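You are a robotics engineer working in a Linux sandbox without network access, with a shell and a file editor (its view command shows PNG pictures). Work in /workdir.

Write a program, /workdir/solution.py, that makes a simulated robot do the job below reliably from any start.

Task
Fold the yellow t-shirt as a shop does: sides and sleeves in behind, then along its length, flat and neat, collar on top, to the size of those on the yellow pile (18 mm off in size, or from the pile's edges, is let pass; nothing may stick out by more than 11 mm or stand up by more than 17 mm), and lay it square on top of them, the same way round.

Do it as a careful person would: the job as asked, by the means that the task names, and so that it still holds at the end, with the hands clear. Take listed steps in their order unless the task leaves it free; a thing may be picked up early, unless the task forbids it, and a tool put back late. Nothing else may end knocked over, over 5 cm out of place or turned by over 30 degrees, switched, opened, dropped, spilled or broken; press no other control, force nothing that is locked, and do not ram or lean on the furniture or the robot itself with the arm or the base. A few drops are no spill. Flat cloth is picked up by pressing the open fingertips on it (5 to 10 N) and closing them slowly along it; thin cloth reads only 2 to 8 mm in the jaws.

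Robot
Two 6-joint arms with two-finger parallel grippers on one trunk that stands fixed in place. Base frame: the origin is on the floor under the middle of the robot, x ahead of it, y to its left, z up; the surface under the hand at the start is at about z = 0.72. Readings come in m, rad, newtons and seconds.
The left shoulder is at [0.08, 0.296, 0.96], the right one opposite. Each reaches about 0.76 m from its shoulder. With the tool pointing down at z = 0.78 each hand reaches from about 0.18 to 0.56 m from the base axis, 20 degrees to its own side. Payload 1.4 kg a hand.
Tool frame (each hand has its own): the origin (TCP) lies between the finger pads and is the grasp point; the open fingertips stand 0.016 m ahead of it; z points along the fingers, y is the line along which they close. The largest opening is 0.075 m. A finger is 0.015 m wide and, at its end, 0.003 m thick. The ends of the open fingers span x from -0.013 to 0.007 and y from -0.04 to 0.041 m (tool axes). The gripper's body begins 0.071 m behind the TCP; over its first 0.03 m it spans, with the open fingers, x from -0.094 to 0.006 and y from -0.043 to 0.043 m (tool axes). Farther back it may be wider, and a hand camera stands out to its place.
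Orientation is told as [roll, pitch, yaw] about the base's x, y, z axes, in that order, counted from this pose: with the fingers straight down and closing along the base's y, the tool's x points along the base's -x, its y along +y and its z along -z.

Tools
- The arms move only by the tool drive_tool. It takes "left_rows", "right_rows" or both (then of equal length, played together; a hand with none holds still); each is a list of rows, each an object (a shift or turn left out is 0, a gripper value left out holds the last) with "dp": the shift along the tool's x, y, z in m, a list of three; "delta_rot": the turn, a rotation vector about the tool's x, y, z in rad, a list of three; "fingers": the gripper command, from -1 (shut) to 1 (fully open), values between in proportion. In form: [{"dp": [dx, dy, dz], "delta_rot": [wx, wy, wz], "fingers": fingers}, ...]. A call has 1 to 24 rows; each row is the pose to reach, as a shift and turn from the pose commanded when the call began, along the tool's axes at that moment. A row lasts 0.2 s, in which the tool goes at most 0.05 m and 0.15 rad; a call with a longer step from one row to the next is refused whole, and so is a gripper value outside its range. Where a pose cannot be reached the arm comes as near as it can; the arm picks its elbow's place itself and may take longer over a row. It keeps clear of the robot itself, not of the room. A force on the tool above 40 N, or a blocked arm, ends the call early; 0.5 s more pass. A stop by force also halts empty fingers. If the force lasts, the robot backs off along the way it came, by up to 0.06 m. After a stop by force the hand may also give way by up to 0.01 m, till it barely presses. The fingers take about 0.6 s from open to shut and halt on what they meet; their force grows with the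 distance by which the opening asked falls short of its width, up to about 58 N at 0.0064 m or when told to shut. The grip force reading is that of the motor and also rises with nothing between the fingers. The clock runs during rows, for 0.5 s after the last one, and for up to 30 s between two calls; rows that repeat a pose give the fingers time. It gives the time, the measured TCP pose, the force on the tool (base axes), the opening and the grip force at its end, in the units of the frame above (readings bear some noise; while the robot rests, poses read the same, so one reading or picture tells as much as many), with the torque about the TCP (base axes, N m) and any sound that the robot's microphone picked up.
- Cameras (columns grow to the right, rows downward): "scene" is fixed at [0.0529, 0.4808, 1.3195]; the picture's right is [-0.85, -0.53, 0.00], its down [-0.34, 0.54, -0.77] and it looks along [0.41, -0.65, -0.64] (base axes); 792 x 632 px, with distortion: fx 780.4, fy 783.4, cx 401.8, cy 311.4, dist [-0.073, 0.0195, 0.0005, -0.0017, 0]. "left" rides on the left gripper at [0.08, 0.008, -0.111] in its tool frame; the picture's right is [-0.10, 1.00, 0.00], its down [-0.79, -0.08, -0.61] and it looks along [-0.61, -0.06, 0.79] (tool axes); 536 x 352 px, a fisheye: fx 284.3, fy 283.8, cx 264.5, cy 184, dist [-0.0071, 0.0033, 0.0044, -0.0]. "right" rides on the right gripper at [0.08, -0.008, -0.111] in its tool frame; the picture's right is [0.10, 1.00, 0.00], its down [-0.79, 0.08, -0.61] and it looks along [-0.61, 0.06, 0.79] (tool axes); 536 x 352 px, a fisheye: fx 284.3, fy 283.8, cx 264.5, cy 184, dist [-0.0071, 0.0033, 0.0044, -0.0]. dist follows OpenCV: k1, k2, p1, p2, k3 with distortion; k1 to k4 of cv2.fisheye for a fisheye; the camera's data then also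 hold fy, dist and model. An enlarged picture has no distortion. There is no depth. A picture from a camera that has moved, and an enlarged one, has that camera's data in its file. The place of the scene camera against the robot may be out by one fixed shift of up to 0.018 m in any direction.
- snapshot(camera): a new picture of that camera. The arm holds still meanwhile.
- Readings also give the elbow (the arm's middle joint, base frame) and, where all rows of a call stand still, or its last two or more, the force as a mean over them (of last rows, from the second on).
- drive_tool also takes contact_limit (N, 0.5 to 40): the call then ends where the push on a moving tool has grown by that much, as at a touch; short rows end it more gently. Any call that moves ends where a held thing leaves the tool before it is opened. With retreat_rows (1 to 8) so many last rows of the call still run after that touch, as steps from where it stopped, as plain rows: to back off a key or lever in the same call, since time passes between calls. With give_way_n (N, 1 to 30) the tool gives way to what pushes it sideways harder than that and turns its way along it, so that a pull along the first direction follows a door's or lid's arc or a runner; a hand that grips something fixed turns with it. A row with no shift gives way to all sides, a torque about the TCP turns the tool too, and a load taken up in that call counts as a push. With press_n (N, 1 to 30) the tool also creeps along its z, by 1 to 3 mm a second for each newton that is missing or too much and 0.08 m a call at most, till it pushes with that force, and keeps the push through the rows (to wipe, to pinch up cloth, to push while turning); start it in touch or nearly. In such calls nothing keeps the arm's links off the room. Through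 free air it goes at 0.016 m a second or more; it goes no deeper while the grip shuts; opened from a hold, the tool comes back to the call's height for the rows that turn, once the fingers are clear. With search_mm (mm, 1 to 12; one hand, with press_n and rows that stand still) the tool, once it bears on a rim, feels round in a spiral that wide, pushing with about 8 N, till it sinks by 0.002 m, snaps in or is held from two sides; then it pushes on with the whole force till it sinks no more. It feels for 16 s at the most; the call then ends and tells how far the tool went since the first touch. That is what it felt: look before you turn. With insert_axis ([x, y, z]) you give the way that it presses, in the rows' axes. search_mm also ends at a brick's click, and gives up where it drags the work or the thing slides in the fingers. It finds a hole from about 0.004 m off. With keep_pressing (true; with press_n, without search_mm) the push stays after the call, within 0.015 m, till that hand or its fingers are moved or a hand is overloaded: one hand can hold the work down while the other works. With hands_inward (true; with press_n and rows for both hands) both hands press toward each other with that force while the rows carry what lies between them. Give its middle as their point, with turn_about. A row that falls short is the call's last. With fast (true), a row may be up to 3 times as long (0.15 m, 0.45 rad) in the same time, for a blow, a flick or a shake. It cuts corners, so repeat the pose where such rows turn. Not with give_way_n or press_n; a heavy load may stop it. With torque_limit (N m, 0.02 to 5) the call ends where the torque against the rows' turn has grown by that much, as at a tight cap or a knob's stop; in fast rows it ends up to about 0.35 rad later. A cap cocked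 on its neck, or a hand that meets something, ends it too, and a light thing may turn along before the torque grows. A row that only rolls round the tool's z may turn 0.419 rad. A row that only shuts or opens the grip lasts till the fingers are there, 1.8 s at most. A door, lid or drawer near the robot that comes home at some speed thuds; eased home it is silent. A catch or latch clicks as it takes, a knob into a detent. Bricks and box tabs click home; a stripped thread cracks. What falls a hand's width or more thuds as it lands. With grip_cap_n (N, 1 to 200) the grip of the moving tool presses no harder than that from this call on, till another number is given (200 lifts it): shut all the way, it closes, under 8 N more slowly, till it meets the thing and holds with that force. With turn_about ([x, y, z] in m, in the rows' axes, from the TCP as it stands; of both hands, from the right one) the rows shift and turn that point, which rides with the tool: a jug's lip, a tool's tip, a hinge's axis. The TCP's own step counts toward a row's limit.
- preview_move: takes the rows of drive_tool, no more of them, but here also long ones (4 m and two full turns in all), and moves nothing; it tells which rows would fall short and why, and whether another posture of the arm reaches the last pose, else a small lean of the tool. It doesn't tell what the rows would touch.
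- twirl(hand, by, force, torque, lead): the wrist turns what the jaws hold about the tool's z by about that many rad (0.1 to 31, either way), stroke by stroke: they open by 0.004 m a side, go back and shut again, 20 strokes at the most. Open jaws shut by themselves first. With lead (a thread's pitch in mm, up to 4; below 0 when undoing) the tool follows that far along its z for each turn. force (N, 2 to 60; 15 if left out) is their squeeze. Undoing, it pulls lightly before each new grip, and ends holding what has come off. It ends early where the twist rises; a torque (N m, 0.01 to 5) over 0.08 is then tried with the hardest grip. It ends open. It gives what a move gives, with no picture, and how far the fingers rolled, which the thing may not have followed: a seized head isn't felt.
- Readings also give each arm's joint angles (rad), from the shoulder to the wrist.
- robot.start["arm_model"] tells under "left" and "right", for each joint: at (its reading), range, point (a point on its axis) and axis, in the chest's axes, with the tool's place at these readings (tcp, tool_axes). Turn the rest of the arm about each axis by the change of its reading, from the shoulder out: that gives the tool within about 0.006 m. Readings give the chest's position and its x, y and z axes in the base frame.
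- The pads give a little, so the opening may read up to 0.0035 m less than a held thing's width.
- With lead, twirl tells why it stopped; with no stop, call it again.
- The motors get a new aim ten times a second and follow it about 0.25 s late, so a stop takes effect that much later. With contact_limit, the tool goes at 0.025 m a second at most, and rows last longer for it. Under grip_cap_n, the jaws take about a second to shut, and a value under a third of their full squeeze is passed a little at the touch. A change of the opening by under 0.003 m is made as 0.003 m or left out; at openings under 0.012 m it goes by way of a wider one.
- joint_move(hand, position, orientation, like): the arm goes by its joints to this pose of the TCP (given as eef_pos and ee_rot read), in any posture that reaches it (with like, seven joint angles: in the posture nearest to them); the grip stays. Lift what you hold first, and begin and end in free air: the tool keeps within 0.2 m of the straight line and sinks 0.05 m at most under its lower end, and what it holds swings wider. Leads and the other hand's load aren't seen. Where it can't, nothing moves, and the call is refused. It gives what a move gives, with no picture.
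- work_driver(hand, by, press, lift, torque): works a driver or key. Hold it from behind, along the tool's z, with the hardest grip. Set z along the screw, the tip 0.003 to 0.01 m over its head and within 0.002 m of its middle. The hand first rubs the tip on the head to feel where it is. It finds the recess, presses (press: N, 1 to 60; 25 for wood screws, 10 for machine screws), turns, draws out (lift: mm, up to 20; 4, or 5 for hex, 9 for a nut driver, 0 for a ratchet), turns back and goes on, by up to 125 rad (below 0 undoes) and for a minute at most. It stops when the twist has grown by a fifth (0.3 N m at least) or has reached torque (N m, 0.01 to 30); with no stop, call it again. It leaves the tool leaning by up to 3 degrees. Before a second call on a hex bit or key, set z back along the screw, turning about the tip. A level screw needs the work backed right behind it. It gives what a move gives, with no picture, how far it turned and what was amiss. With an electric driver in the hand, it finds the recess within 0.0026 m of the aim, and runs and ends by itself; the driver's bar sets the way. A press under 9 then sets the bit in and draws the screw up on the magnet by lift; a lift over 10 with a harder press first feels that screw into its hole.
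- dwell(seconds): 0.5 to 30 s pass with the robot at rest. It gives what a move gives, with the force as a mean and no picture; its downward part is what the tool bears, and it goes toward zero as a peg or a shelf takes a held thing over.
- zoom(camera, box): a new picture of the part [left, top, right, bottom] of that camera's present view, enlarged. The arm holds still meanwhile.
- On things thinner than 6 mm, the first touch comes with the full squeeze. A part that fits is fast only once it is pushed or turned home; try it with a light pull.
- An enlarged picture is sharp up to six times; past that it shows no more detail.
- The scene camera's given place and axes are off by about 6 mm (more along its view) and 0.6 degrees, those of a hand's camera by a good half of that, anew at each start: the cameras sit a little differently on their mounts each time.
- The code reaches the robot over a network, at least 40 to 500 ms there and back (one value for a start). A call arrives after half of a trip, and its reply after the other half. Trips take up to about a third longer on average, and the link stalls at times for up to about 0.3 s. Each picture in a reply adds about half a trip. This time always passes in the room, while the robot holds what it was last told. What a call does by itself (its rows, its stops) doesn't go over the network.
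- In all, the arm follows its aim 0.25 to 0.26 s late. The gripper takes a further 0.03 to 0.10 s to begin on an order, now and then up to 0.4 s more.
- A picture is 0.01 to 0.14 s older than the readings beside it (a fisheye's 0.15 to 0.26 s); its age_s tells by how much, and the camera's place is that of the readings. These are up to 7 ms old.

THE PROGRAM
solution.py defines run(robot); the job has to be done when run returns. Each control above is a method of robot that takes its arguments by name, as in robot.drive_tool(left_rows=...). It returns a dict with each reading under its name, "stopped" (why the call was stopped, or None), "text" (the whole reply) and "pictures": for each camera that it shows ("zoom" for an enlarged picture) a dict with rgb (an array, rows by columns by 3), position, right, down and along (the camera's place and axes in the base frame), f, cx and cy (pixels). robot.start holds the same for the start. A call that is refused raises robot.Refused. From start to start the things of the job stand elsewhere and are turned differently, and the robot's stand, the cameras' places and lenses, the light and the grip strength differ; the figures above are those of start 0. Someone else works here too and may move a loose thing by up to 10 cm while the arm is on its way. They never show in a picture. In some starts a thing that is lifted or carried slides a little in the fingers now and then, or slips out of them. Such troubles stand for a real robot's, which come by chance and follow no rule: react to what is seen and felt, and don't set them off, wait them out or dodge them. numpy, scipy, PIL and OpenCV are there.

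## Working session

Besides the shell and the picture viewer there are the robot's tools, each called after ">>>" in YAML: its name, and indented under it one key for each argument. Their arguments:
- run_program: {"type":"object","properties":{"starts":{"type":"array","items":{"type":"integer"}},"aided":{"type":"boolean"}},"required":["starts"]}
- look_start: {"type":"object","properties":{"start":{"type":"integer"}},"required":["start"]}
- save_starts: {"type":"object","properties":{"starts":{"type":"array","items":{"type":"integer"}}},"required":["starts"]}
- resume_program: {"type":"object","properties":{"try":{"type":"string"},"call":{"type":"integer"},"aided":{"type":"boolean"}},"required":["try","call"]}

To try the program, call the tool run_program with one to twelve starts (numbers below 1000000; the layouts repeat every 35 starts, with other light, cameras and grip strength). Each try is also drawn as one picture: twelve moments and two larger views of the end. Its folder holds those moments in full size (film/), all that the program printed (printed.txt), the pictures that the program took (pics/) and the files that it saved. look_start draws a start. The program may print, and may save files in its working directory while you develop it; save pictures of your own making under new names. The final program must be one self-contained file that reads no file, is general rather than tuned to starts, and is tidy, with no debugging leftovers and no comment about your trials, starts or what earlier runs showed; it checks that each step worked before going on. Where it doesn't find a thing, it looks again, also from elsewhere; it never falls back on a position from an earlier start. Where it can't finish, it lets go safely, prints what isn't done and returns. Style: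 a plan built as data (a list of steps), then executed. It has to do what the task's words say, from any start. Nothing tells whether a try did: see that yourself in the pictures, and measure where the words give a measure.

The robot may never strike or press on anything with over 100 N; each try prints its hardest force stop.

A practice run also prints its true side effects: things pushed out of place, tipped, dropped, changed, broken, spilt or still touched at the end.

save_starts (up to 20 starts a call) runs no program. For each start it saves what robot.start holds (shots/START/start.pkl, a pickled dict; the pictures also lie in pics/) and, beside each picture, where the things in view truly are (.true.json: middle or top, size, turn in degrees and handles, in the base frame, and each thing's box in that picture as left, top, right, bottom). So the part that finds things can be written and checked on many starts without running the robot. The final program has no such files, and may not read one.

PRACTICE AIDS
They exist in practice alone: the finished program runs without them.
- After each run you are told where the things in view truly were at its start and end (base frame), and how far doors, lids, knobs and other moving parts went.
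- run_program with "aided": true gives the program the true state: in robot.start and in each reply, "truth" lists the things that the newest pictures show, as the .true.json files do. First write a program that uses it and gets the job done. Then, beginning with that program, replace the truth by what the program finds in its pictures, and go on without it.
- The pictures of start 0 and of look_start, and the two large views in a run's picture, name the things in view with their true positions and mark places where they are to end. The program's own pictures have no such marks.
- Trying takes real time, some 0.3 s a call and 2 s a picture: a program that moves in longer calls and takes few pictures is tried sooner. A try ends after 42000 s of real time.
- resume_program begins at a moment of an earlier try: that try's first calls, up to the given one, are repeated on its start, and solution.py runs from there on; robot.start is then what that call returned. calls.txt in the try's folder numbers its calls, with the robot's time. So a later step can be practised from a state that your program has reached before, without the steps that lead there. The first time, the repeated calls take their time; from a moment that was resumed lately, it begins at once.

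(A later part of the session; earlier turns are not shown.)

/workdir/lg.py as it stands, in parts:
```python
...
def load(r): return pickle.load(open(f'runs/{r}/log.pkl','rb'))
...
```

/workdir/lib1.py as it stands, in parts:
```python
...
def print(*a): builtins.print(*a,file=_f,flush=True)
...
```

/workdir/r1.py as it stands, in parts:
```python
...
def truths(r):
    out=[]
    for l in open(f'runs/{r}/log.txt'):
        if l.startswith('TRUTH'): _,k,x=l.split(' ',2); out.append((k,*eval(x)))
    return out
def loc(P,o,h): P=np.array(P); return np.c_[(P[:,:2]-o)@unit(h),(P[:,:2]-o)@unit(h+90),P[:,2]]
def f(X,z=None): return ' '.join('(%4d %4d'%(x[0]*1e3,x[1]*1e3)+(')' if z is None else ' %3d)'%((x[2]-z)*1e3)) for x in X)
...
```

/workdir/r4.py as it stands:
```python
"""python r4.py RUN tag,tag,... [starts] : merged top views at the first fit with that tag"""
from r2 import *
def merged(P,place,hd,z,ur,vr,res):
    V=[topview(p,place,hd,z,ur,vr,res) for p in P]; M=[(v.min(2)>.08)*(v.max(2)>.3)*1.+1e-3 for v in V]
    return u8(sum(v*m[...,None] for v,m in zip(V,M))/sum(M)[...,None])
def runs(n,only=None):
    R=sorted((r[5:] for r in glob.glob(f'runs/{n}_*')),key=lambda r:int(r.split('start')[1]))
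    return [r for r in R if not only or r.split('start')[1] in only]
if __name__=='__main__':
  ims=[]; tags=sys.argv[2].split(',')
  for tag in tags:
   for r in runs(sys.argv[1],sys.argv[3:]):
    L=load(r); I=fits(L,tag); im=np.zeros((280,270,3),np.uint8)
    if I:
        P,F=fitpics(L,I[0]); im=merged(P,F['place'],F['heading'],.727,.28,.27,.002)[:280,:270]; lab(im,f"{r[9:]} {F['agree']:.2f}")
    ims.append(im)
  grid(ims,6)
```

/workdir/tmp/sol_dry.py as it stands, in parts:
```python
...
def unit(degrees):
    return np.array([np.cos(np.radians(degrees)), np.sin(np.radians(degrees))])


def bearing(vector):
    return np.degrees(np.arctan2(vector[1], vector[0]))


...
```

View /workdir/v/m.jpg

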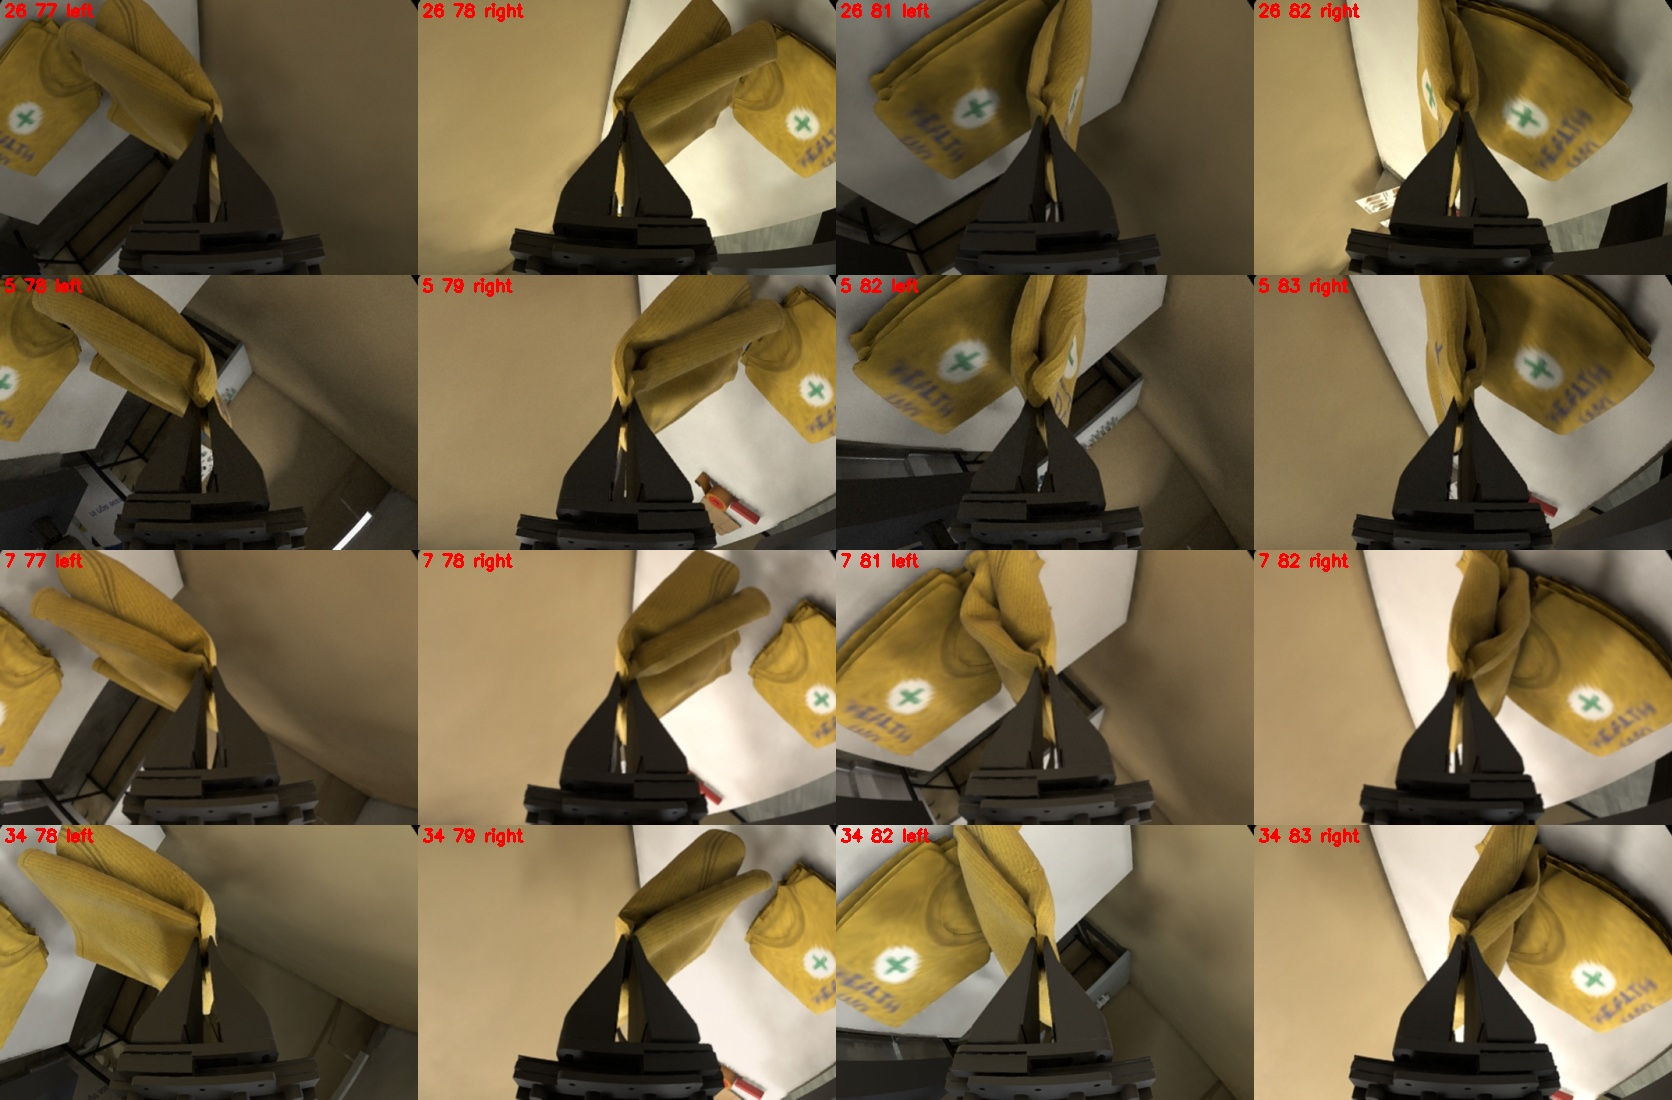

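```bash
cd /workdir && for s in 3 4 5 7 8 9 13 16 26 29 30 34; do echo -n "$s "; grep "FIT.*STRIP" runs/019_start$s/log.txt | sed -n 2p; done; cat dry.py; cat r2.py; sed -n 1,200p runs/019_start26/log.txt | cut -c1-170 | sed -n 20,135p
```

```text
3   FIT 52 STRIP [0.4274 0.0911] -0.8 [ -3 -23  -4  -4   2  -1   2  -4  -3  10   9  23  -4  -1] 164 0.91 cpu 0.01
4   FIT 52 STRIP [0.4291 0.1001] -1.3 [ -3 -20  -2  -9   2  -2   1   1  -3  12   9  22  -4  -3] 165 0.91 cpu 0.01
5   FIT 52 STRIP [0.4282 0.1064] -2.6 [  1  -8  -3 -12   0  -6   3   9   1  11  -1  11  -1  -4] 171 0.93 cpu 0.01
7   FIT 52 STRIP [0.4327 0.1289] 0.5 [-2 -7 -4 -6  2 -3  3  3 -2 11  5  9 -3 -5] 153 0.92 cpu 0.01
8   FIT 52 STRIP [0.4259 0.1046] -0.1 [ 3 -8 -3 -3  0 -4  2  7  0  0 -2  9 -1 -2] 163 0.94 cpu 0.02
9   FIT 52 STRIP [0.4273 0.1099] -1.2 [-1 -5 -2 -4  1  1  3  1 -1  5  0  6  1 -4] 153 0.9 cpu 0.02
13   FIT 52 STRIP [0.4312 0.1083] -1.8 [ 2 -3 -2 -5  0 -5  2  7  0  5 -2  3  0 -3] 171 0.96 cpu 0.01
16   FIT 52 STRIP [0.4361 0.1293] 4.2 [-1 -8 -1 -9 -3 -3  1 10  4 -6  6 20 -5 -2] 144 0.97 cpu 0.01
26   FIT 52 STRIP [0.4284 0.1218] 2.4 [  5  -7  -2 -10  -2  -4   3  12   0   7  -3   9  -1  -7] 173 0.96 cpu 0.01
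29   FIT 52 STRIP [0.4301 0.1007] -0.3 [ -4  -3  -4  -1   0   1  -1   2   1 -12  14  14  -6  -1] 153 0.93 cpu 0.01
30   FIT 52 STRIP [0.4296 0.1019] 0.2 [  1 -17  -2  -4   2   4   1  -3  -2   5   6  18  -5  -4] 159 0.88 cpu 0.02
34   FIT 52 STRIP [0.4236 0.0943] 1.6 [  0 -10  -1  -3   1   7   1  -7  -1  -1   3  13  -2   2] 171 0.92 cpu 0.02
"""kinematic dry run of solution.py, with rendered stand-in pictures taken from the job's own belief"""
import pickle,numpy as np,sys,os,time
from scipy.spatial.transform import Rotation as Rot
from cam import truth
def dry(start,path='/workdir/solution.py',verbose=False):
    T=truth(start); os.chdir('/workdir/tmp'); G={}; exec(open(path).read(),G); R0=G['TOOL_DOWN']
    class Fake:
        class Refused(Exception): pass
        def __init__(s):
            s.start=pickle.load(open(f'/workdir/shots/{start}/start.pkl','rb')); s.start['truth']=T; s.st={k:v for k,v in s.start.items() if k not in('pictures','arm_model')}
            s.A={h:G['Arm'](h,s.start) for h in('left','right')}; s.worst=[]
        def drive_tool(s,**a):
            n=None
            for h in('left','right'):
                rows=a.get(h+'_rows')
                if not rows: continue
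                assert 1<=len(rows)<=24 and n in(None,len(rows)); n=len(rows); A=s.A[h]; q=A.joints
                p=np.array(s.st[h+'_eef_pos']);R=Rot.from_euler('xyz',s.st[h+'_ee_rot']).as_matrix()@R0; lp=np.zeros(3);lw=np.zeros(3)
                for r in rows:
                    dp=np.array(r.get('dp',[0,0,0.]));w=np.array(r.get('delta_rot',[0,0,0.]))
                    if np.linalg.norm(dp-lp)>.05 or max(np.linalg.norm(w-lw),(Rot.from_rotvec(lw).inv()*Rot.from_rotvec(w)).magnitude())>.15: print('!!! step too long',h,np.linalg.norm(dp-lp),np.linalg.norm(w-lw))
                    lp,lw=dp,w
                    if 'fingers' in r: assert -1<=r['fingers']<=1; s.st[h+'_opening']=max((r['fingers']+1)/2*.075,.003)
                    R1=R@Rot.from_rotvec(w).as_matrix(); tip=p+R@dp+R1[:,2]*.016; q=A.inverse(tip,R1,q); t1,R2,_=A.forward(q)
                    if np.linalg.norm(t1-tip)>.002: print('  short',h,np.round(tip,3),round(np.linalg.norm(t1-tip)*1e3))
                s.st[h+'_eef_pos']=list(p+R@dp); s.st[h+'_ee_rot']=list(Rot.from_matrix(R1@R0).as_euler('xyz')); j=np.zeros(7); j[G['JOINTS']]=q; s.st[h+'_joint angles']=list(j); A.read(s.st)
            s.st['clock']+=.2*n+.5
            return {**s.st,'stopped':None,'text':''}
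        def dwell(s,seconds): s.st['clock']+=seconds; return {**s.st,'stopped':None,'text':''}
        def snapshot(s,camera): s.st['clock']+=.17; return {**s.st,'pictures':{camera:s.start['pictures'][camera]},'truth':None}
    sh=next(t for t in T if 'neck' in t); c=np.array(sh['own_corners'])[:,:2]; o=(c[0]+c[1])/2; hd=G['bearing'](np.array(sh['neck'][:2])-o)
    pl=max((t for t in T if t['name'].startswith('folded')),key=lambda t:t['centre'][2],default={'centre':[.45,-.54,.77],'yaw':-80}); Thing=G['Thing']; seen=set()
    def search(pictures,shape,area,headings):
        if shape not in seen and shape is G['FLAT']: seen.add(shape); return Thing(shape,o-G['unit'](hd)*G['HEM'],hd)
        if shape not in seen and shape is G['PILE']: seen.add(shape); return Thing(shape,pl['centre'][:2],pl['yaw']+90)
        return Thing(shape,[(area[0]+area[1])/2,(area[2]+area[3])/2],np.mean(headings))
    def fit(pictures,guess,*a,**k): guess.edge_count,guess.agreement=300,1.; return guess
    G['search']=search; G['_fit0' if '_fit0' in G else 'fit']=fit
    F=Fake(); t0=time.process_time(); G['run'](F); print(start,'clock',round(F.st['clock']),'cpu',round(time.process_time()-t0,1)); os.chdir('/workdir')
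if __name__=='__main__':
    for s in sys.argv[1:]: dry(int(s))
from r1 import *
def fitpics(L,i):
    """pictures belonging to the last fit logged at entry i, with their errors"""
    A=arms(L); F=L[i]['fits'][-1]; P=[]; j=i
    idx=[k for k in range(i,0,-1) if L[k]['tag'].startswith('snap') and next(iter(L[k]['pictures'])) in HANDS][:len(F['errors'])][::-1]
    for k,(h,e) in zip(idx,F['errors']): p=pic(A,L[k]); p.error=e; p.truth=L[k].get('truth'); P.append(p)
    return P,F
def fits(L,key): return [i for i,d in enumerate(L) if 'fits' in d and key in d['tag']]
def u8(v): return np.ascontiguousarray(np.clip(v*215,0,255).astype(np.uint8))
if __name__=='__main__':
  ims=[]
  for r in sorted(glob.glob(f'runs/{sys.argv[1]}_*')):
    r=r[5:]; L=load(r); I=fits(L,'shirt_is_on_pile')
    if not I: continue
    P,F=fitpics(L,I[0]); k,t,pl=next(x for x in truths(r) if x[0]=='fold_onto_pile'); c,h=np.array(pl[-1][0][:2]),pl[-1][1]
    im=u8(topview(P[0],c,h,.79,.17,.17,.001)); cv2.rectangle(im,(170-107,170-122),(170+107,170+122),(0,0,255),1)
    for k,col in (('corners',(255,0,0)),('own_corners',(0,150,0))):
        for x in t[k]: d=np.array(x[:2])-c; cv2.circle(im,(int(170-d@unit(h+90)*1e3),int(170-d@unit(h)*1e3)),3,col,-1)
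    ims.append(lab(im,f"{r[9:]} {t['lies_open']} {t['top_z']}"))
  grid(ims,4)
14 turn_shirt/turn/slide/press/move/follow 5 t=23.4 real=87 
      l [0.5496 0.3223 0.729 ] off [ 3.3 -0.9  3. ] F [-1.6, 0.3, 0.9] 0.05
      r [0.3108 0.0362 0.7269] off [0.6 0.5 0.9] F [-0.5, -0.4, 0.9] 0.05
15 turn_shirt/turn/slide/press 4 t=25.2 real=181 
      l [0.5496 0.3225 0.723 ] off [ 3.3 -0.7 -3. ] F [7.0, -0.7, 6.3] 0.05
      r [0.311  0.0373 0.7241] off [ 0.7  1.7 -1.9] F [-1.1, -2.6, 6.5] 0.05
16 turn_shirt/turn/slide/follow 12 t=28.5 real=429 
      l [0.4322 0.3349 0.7208] off [11.6  1.2 -2.2] F [5.1, 1.1, 11.1] 0.05
      r [ 0.492  -0.0328  0.7257] off [-9.7 -2.4  1.5] F [-4.6, -2.1, 4.2] 0.05
17 turn_shirt/turn/slide/move/follow 5 t=30.4 real=511 
      l [0.4235 0.3337 0.7839] off [-8.7 -1.2 -6.9] F [-0.4, 0.3, -1.0] 0.05
      r [ 0.4988 -0.0316  0.7935] off [ 6.8  1.2 -2.2] F [-5.4, -3.2, 0.3] 0.05
18 side_is_in_reach/find_shirt/find/move/follow 13 t=34.0 real=522 
      l [0.3004 0.322  0.9661] off [0.4 0.3 1.1] F [2.1, 0.3, 0.7] 0.075
      r [ 0.2802 -0.1002  0.9653] off [ 0.2 -0.2  0.3] F [2.7, 1.3, 0.8] 0.075
  FIT 20 SHIRT [0.4987 0.1466] 47.6 [ 0 -2 -2  2  0  3 -2 -4 -6  2 11  2 -1 -3] 189 1.0 cpu 0.02
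TRUTH turn_shirt ({'name': 'yellow t-shirt', 'centre': [0.518, 0.16, 0.722], 'corners': [[0.487, -0.146, 0.722], [0.8, 0.062, 0.722], [0.399, 0.436, 0.722], [0.212, 0.091
22 fold_sides/take/move/follow 15 t=39.9 real=547 
      l [0.5694 0.3616 0.8057] off [ 0.5 -1.8 -0.3] F [-6.6, -1.5, -0.7] 0.075
      r [0.2815 0.0484 0.806 ] off [-1.2 -1.2  0. ] F [1.7, 1.6, -0.3] 0.075
  FIT 24 SHIRT [0.4963 0.1456] 47.7 [  0  -4   4   2  -1   2  -3  -5 -10   3  12   0  -2   2] 116 1.0 cpu 0.02
25 fold_sides/take/move/follow 4 t=42.9 real=561 
      l [0.5623 0.3656 0.757 ] off [-1.4  0.5  1. ] F [-6.7, -0.9, 0.8] 0.075
      r [0.2818 0.0482 0.756 ] off [-0.2  0.1  0. ] F [0.9, 1.0, 1.1] 0.075
  FIT 27 SHIRT [0.4922 0.1444] 47.5 [  1  -4   6   0  -3   2  -2  -6 -11   4  13   2  -3   2] 78 1.0 cpu 0.03
28 fold_sides/take/pinch/press/move/follow 4 t=46.0 real=594 
      l [0.5608 0.3632 0.7271] off [0.9 0.2 1.1] F [1.9, -0.1, 0.8] 0.0302
      r [0.2778 0.0483 0.7257] off [-0.5 -0.1 -0.3] F [-3.8, -3.3, 1.5] 0.0302
29 fold_sides/take/pinch/press 4 t=47.7 real=697 
      l [0.5609 0.3643 0.7242] off [ 1.   1.2 -1.8] F [-5.1, -0.4, 6.1] 0.0302
      r [0.2778 0.0482 0.7207] off [-0.5 -0.3 -5.3] F [-1.5, -3.4, 6.3] 0.0302
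30 fold_sides/take/pinch 2 t=49.6 real=814 
      l [0.5626 0.3629 0.7238] off [ 2.7 -0.1 -2.2] F [-4.6, -0.8, 7.0] 0.0029
      r [0.2769 0.0485 0.7212] off [-1.5  0.1 -4.8] F [1.8, 3.5, 5.8] 0.0029
31 fold_sides/carry/follow 4 t=51.4 real=924 
      l [0.5652 0.3629 0.7918] off [-3.   0.8 -8.2] F [-2.0, -1.0, 0.2] 0.0029
      r [0.2945 0.035  0.7949] off [ 0.5  1.7 -5.1] F [0.0, -1.1, -2.8] 0.0029
33 fold_sides/carry/follow 17 t=56.4 real=1161 
      l [0.3496 0.2618 1.1294] off [-1.6 -0.4 -0.6] F [0.4, 1.5, 1.0] 0.0029
      r [ 0.329  -0.1647  1.1297] off [ 0.2  0.5 -0.3] F [0.7, 1.9, 0.6] 0.0027
35 fold_sides/carry/follow 12 t=60.4 real=1328 
      l [0.5432 0.2531 0.923 ] off [2.3 0.8 3. ] F [-1.9, -0.9, -0.7] 0.0029
      r [ 0.5209 -0.1769  0.9236] off [ 2.4 -1.8  3.6] F [-5.8, -2.4, -1.2] 0.0027
37 fold_sides/carry/follow 12 t=64.6 real=1524 
      l [0.3362 0.2623 0.7372] off [ 3.  -0.8  3.2] F [0.2, -0.9, 1.1] 0.0029
      r [ 0.3115 -0.1647  0.7357] off [ 0.7 -0.4  1.7] F [0.9, 0.9, 0.3] 0.0027
39 fold_sides/release/follow 5 t=67.3 real=1687 
      l [0.3106 0.2635 0.7976] off [-5.6  1.2 -4.5] F [0.4, -0.3, -1.2] 0.0298
      r [ 0.2903 -0.1667  0.7994] off [-1.2 -2.  -1.3] F [0.2, -0.1, -2.4] 0.0296
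41 sides_are_in/find_shirt/find/move/follow 24 t=73.8 real=1711 
      l [0.302  0.2131 0.9668] off [ 2.  -1.2  1.8] F [2.1, -1.0, 0.7] 0.075
      r [ 0.2817 -0.1252  0.965 ] off [1.7 0.6 0. ] F [1.0, 0.2, 0.1] 0.075
  FIT 43 STRIP [0.4208 0.05  ] 86.6 [ 8 -5 -4 -8  0 -3  1 11 -3  8 -2  6  1 -9] 170 0.99 cpu 0.02
TRUTH fold_sides ({'name': 'yellow t-shirt', 'centre': [0.418, 0.071, 0.728], 'corners': [[0.493, -0.19, 0.733], [0.516, 0.289, 0.727], [0.342, 0.284, 0.727], [0.313, -0.
45 turn_strip/turn/slide/move/follow 14 t=79.4 real=1739 
      l [0.3769 0.1685 0.8032] off [-1.6  1.4  0.2] F [0.5, -0.1, -0.3] 0.075
      r [ 0.4664 -0.0617  0.8023] off [-2.8 -0.6 -0.7] F [-7.7, -4.3, -0.6] 0.075
46 turn_strip/turn/slide/press/move/follow 5 t=81.3 real=1770 
      l [0.379  0.1665 0.7335] off [ 0.5 -0.6  0.5] F [-0.7, -1.2, 1.6] 0.075
      r [ 0.4701 -0.0605  0.7346] off [0.9 0.6 1.6] F [-1.1, -1.0, -0.3] 0.075
47 turn_strip/turn/slide/press 4 t=83.1 real=1873 
      l [0.3793 0.1662 0.7263] off [ 0.8 -0.9 -6.7] F [-2.4, 1.0, 2.8] 0.0748
      r [ 0.4699 -0.0602  0.7249] off [ 0.7  0.9 -8.1] F [-0.3, -0.5, 0.5] 0.075
48 turn_strip/turn/slide/follow 20 t=88.1 real=2266 
      l [0.5382 0.1626 0.7268] off [-10.6   4.7   0.5] F [-3.6, 2.4, 8.3] 0.075
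      r [0.322  0.0684 0.7269] off [3.1 2.4 2. ] F [2.4, 0.8, 6.9] 0.075
49 turn_strip/turn/slide/move/follow 5 t=90.2 real=2403 
      l [0.546  0.1599 0.791 ] off [ 7.8 -2.7 -5.7] F [-2.7, 1.0, -0.9] 0.075
      r [0.3193 0.0675 0.7917] off [-2.7 -1.  -5.2] F [-3.1, -4.2, 0.2] 0.075
50 strip_is_ahead/find_shirt/find/move/follow 17 t=94.6 real=2415 
      l [0.3006 0.285  0.9652] off [0.6 0.  0.2] F [2.9, -0.4, 2.2] 0.075
      r [ 0.2799 -0.0994  0.9653] off [-0.1  0.6  0.3] F [-1.3, -0.8, -1.2] 0.075
  FIT 52 STRIP [0.4284 0.1218] 2.4 [  5  -7  -2 -10  -2  -4   3  12   0   7  -3   9  -1  -7] 173 0.96 cpu 0.01
TRUTH turn_strip ({'name': 'yellow t-shirt', 'centre': [0.449, 0.129, 0.727], 'corners': [[0.2, 0.03, 0.733], [0.687, 0.064, 0.724], [0.656, 0.222, 0.728], [0.197, 0.208,
54 fetch_pile/find_pile/find/move/follow 13 t=100.0 real=2435 
      r [ 0.4043 -0.3523  0.9644] off [0.4 0.7 1.4] F [-5.7, 0.3, -2.5] 0.075
  FIT 55 PILE [ 0.4531 -0.3498] 3.7 [] 59 1.0 cpu 0.01
56 fetch_pile/slide/move/follow 7 t=103.0 real=2443 
      r [ 0.451  -0.3497  0.8477] off [-2.1  0.2 -0.3] F [-2.6, -0.2, -0.5] 0.075
57 fetch_pile/slide/press/move/follow 5 t=104.9 real=2452 
      r [ 0.455  -0.3506  0.7811] off [ 1.9 -0.8  3.1] F [0.4, -0.5, 5.2] 0.075
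58 fetch_pile/slide/press 4 t=106.6 real=2468 
      r [ 0.4561 -0.351   0.7766] off [ 3.  -1.2 -1.4] F [2.0, -0.8, 9.6] 0.075
59 fetch_pile/slide/follow 11 t=109.8 real=2495 
      r [ 0.4295 -0.1886  0.7755] off [-3.5 -7.4 -1. ] F [-2.9, -5.3, 9.1] 0.0748
60 fetch_pile/slide/move/follow 5 t=111.7 real=2511 
      r [ 0.4318 -0.1824  0.8386] off [ 2.3  6.2 -6.9] F [-2.8, -1.0, -0.7] 0.075
61 pile_is_near/find_pile/find/move/follow 7 t=114.0 real=2519 
      r [ 0.3807 -0.1865  0.9639] off [0.3 0.2 0.9] F [-2.2, -1.5, -1.1] 0.075
  FIT 62 PILE [ 0.4284 -0.1888] 8.3 [] 62 1.0 cpu 0.01
TRUTH fetch_pile ({'name': 'yellow t-shirt', 'centre': [0.449, 0.129, 0.727], 'corners': [[0.2, 0.03, 0.733], [0.687, 0.064, 0.724], [0.656, 0.222, 0.728], [0.197, 0.208,
64 fold_onto_pile/take/move/follow 20 t=120.3 real=2540 
      l [0.4157 0.2499 0.8746] off [ 0.  -0.4  1.6] F [-2.6, -0.2, -0.9] 0.075
      r [ 0.4292 -0.0102  0.8739] off [ 1.3 -0.8  0.9] F [-3.1, -2.3, 0.0] 0.075
  FIT 66 STRIP [0.4191 0.1292] 2.4 [ 5 -2 -4 -5 -2 -3 -6 10 -1  2  2  5  5 -6] 155 0.99 cpu 0.02
67 fold_onto_pile/take/move/follow 7 t=124.0 real=2557 
      l [0.4146 0.2075 0.7733] off [-0.1 -0.   0.3] F [0.4, 0.4, 1.4] 0.075
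      r [0.4202 0.0475 0.7725] off [-1.9 -0.1 -0.5] F [0.4, -0.4, 1.4] 0.075
  FIT 69 STRIP [0.414  0.1223] 2.5 [ 5  0 -5 -6 -3 -2 -4 10  0  0  2  5  5 -7] 82 0.98 cpu 0.01
70 fold_onto_pile/take/pinch/press/move/follow 4 t=126.9 real=2615 
      l [0.4089 0.1981 0.7329] off [-0.4 -1.  -0.1] F [-2.7, 1.2, 1.2] 0.05
      r [0.417  0.041  0.7342] off [0.2 1.8 1.2] F [2.1, 0.4, 1.6] 0.05
71 fold_onto_pile/take/pinch/press 4 t=128.7 real=2733 
      l [0.4104 0.1949 0.7272] off [ 1.  -4.1 -5.8] F [-3.1, 3.2, 14.5] 0.0498
      r [0.4173 0.0449 0.7271] off [ 0.5  5.7 -5.9] F [-3.3, -4.3, 11.1] 0.05
72 fold_onto_pile/take/pinch 2 t=135.6 real=3284 
      l [0.4141 0.1905 0.7271] off [ 4.8 -8.6 -5.9] F [0.5, 1.2, 14.9] 0.0048
      r [0.4183 0.0493 0.7266] off [ 1.4 10.  -6.4] F [-2.0, -2.3, 14.5] 0.0061
73 fold_onto_pile/carry/carry/follow 4 t=137.4 real=3418 
      l [0.4051 0.2006 0.7972] off [-4.3  1.5 -5.8] F [1.4, -0.6, -1.1] 0.0048
      r [0.4161 0.0391 0.7936] off [-0.8 -0.1 -9.4] F [4.5, 4.9, -2.0] 0.0055
75 fold_onto_pile/carry/carry/follow 19 t=142.8 real=3734 
      l [ 0.5571 -0.0921  1.0648] off [-3.2 -3.4 -3.2] F [1.7, -0.4, 1.6] 0.0044
      r [ 0.578  -0.2469  1.07  ] off [-5.4  0.1  2. ] F [-4.2, 0.2, -2.4] 0.0036
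  FIT 78 PILE [ 0.4345 -0.1862] 7.8 [] 79 0.78 cpu 0.01
79 fold_onto_pile/carry/carry/follow 10 t=147.7 real=3972 
```

```bash
cd /workdir && python r4.py 019 sides_are_in
```

```text
(no output)
```

View /workdir/v/m.jpg

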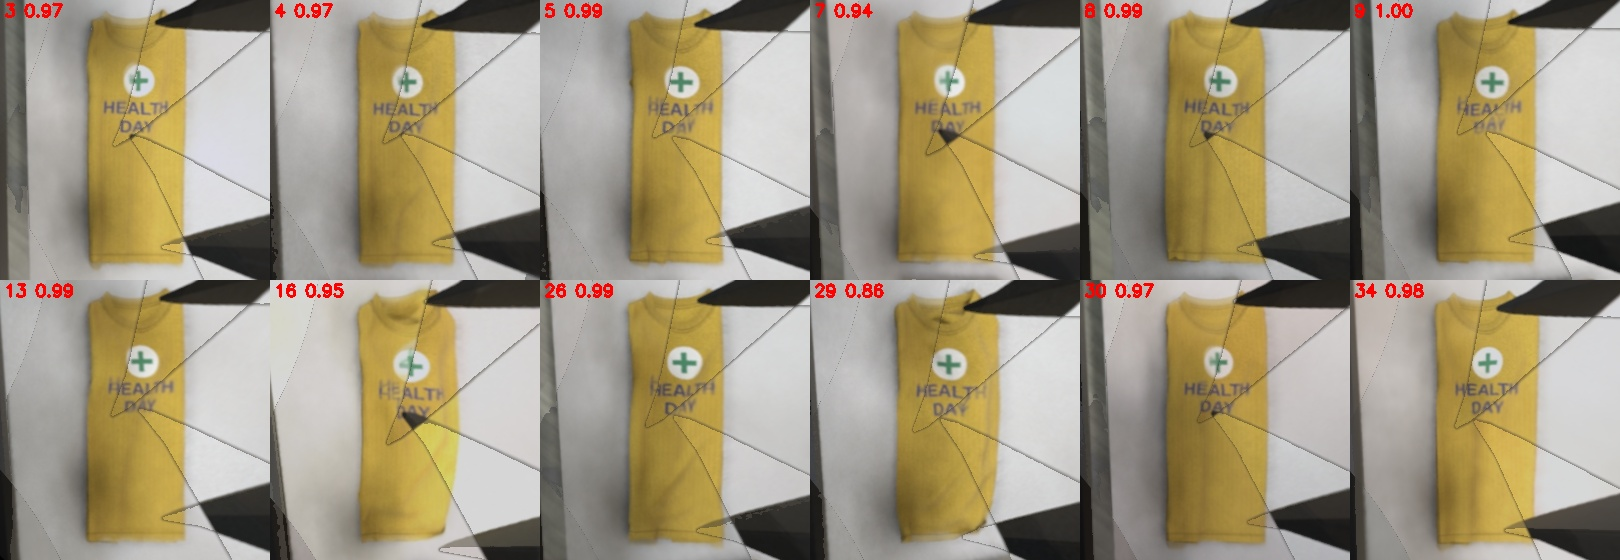

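```bash
cd /workdir && cp -r src old/src019 && cat r1.py && python - <<'E'
from r4 import *
for r in runs('019'):
    L=load(r); P=[i for i,d in enumerate(L) if d['tag']=='fold_sides/take/pinch']
    d=L[P[-1]]; T=[x for x in truths(r) if x[0]=='turn_shirt'][-1][1]
    c=np.array(T['own_corners'])[:,:2]; o=(c[0]+c[1])/2; h=bearing(np.array(T['neck'][:2])-o); o=o+unit(h)*.2435
    print(r[9:],len(P),'span',round(np.linalg.norm(d['left_tip']-d['right_tip']),3),'aim',round(np.linalg.norm(d['left_aim'][:2]-d['right_aim'][:2]),3),f(loc([d['left_tip'],d['right_tip']],o,h)),'jaws',d['left_opening'],d['right_opening'],'own',f(loc(T['own_corners']+[T['neck']],o,h)),T['top_z'])
    for e in L:
        if e['tag']=='fold_sides/carry/follow': print('      ',round(np.linalg.norm(e['left_tip']-e['right_tip']),3),e['left_opening'],e['right_opening'],end='')
    print()
E
```

```text
from off import *
import sys
def truths(r):
    out=[]
    for l in open(f'runs/{r}/log.txt'):
        if l.startswith('TRUTH'): _,k,x=l.split(' ',2); out.append((k,*eval(x)))
    return out
def loc(P,o,h): P=np.array(P); return np.c_[(P[:,:2]-o)@unit(h),(P[:,:2]-o)@unit(h+90),P[:,2]]
def f(X,z=None): return ' '.join('(%4d %4d'%(x[0]*1e3,x[1]*1e3)+(')' if z is None else ' %3d)'%((x[2]-z)*1e3)) for x in X)
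def order(X): return X[np.argsort(np.arctan2(X[:,1],X[:,0]))]
if __name__=='__main__':
  for r in sorted(glob.glob(f'runs/{sys.argv[1]}_*')):
    r=r[5:]; print(r,open(f'runs/{r}/log.txt').readline().strip()[4:])
    for k,t,pl in truths(r):
        if t and k in('fold_sides','turn_strip'):
            nk=np.array(t['neck'][:2]); c=np.array(t['corners'])[:,:2]; hem=c[np.argsort(np.linalg.norm(c-nk,axis=1))[2:]].mean(0); h=bearing(nk-hem); o=nk-unit(h)*.2435
            print('   ',k[:6],f(order(loc(t['corners'],o,h))),'own',f(loc(t['own_corners'],o,h)),t['top_z'],t['lies_open'])
        if t and pl and k in('fold_onto_pile','pat'):
            o,h=np.array(pl[-1][0][:2]),pl[-1][1]
            print('   ',k[:6],f(order(loc(t['corners'],o,h))),'own',f(loc(t['own_corners']+[t['neck']],o,h),.782),t['top_z'],t['lies_open'])
3 1 span 0.433 aim 0.43 ( 210   89) (-222   96) jaws 0.0025 0.003 own (-246  181) (-240 -181) ( 124 -270) ( 140  276) ( 230    0) 0.729
       0.427 0.0025 0.0029       0.425 0.0025 0.0029       0.433 0.0025 0.0029       0.425 0.0025 0.0029
4 1 span 0.43 aim 0.43 ( 216   98) (-213  101) jaws 0.0048 0.0054 own (-243  182) (-243 -182) ( 138 -273) ( 141  274) ( 236    0) 0.727
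       0.426 0.0044 0.0054       0.426 0.0031 0.0048       0.431 0.0031 0.0048       0.425 0.0031 0.0048
5 1 span 0.431 aim 0.431 ( 210  111) (-220  108) jaws 0.0045 0.0047 own (-242  182) (-244 -182) ( 137 -273) ( 141  274) ( 236    0) 0.727
       0.425 0.0043 0.0026       0.426 0.0041 0.0025       0.431 0.0041 0.0024       0.426 0.0029 0.0024
7 1 span 0.426 aim 0.426 ( 211  107) (-213  102) jaws 0.0044 0.0044 own (-249  182) (-237 -182) ( 124 -270) ( 140  277) ( 230    0) 0.727
       0.424 0.0044 0.003       0.427 0.003 0.0026       0.429 0.003 0.0026       0.428 0.003 0.0026
8 1 span 0.423 aim 0.425 ( 207  103) (-215   99) jaws 0.0028 0.0048 own (-247  181) (-239 -181) ( 129 -272) ( 141  276) ( 232    0) 0.727
       0.426 0.0028 0.0028       0.423 0.0028 0.0026       0.433 0.0028 0.0026       0.426 0.0028 0.0026
9 1 span 0.428 aim 0.427 ( 212   95) (-215  100) jaws 0.003 0.003 own (-248  182) (-238 -182) ( 128 -271) ( 140  276) ( 231    0) 0.727
       0.427 0.003 0.003       0.426 0.003 0.003       0.434 0.003 0.003       0.426 0.0027 0.0027
13 1 span 0.425 aim 0.421 ( 209   97) (-215   97) jaws 0.0038 0.0048 own (-253  181) (-233 -181) ( 114 -271) ( 133  276) ( 220    0) 0.742
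       0.425 0.0038 0.0048       0.427 0.0036 0.0046       0.438 0.0036 0.0029       0.426 0.0036 0.0029
16 1 span 0.412 aim 0.411 ( 196  110) (-215   91) jaws 0.0039 0.0018 own (-251  182) (-235 -182) ( 117 -273) ( 119  274) ( 217    0) 0.744
       0.423 0.0039 0.0018       0.427 0.0039 0.0015       0.432 0.0036 0.0015       0.43 0.0039 0.0015
26 1 span 0.425 aim 0.422 ( 188  105) (-236  104) jaws 0.0029 0.0029 own (-248  181) (-238 -181) ( 126 -272) ( 132  275) ( 226    0) 0.729
       0.425 0.0029 0.0029       0.427 0.0029 0.0027       0.431 0.0029 0.0027       0.428 0.0029 0.0027
29 1 span 0.42 aim 0.419 ( 198   97) (-221   87) jaws 0.0041 0.0017 own (-251  181) (-235 -181) ( 116 -271) ( 125  276) ( 220    0) 0.736
       0.424 0.004 0.0017       0.429 0.0039 0.0015       0.434 0.0038 0.0014       0.426 0.0038 0.0014
30 1 span 0.428 aim 0.426 ( 217   98) (-211  101) jaws 0.0031 0.0028 own (-246  182) (-240 -182) ( 128 -271) ( 141  276) ( 233    0) 0.727
       0.425 0.0028 0.0028       0.424 0.0028 0.0028       0.431 0.0028 0.0028       0.426 0.0028 0.0028
34 1 span 0.429 aim 0.429 ( 209   83) (-219   92) jaws 0.0044 0.0032 own (-247  181) (-239 -181) ( 127 -272) ( 139  276) ( 231    0) 0.727
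       0.426 0.0044 0.0032       0.425 0.0028 0.0032       0.432 0.0028 0.0032       0.428 0.0028 0.0028
```

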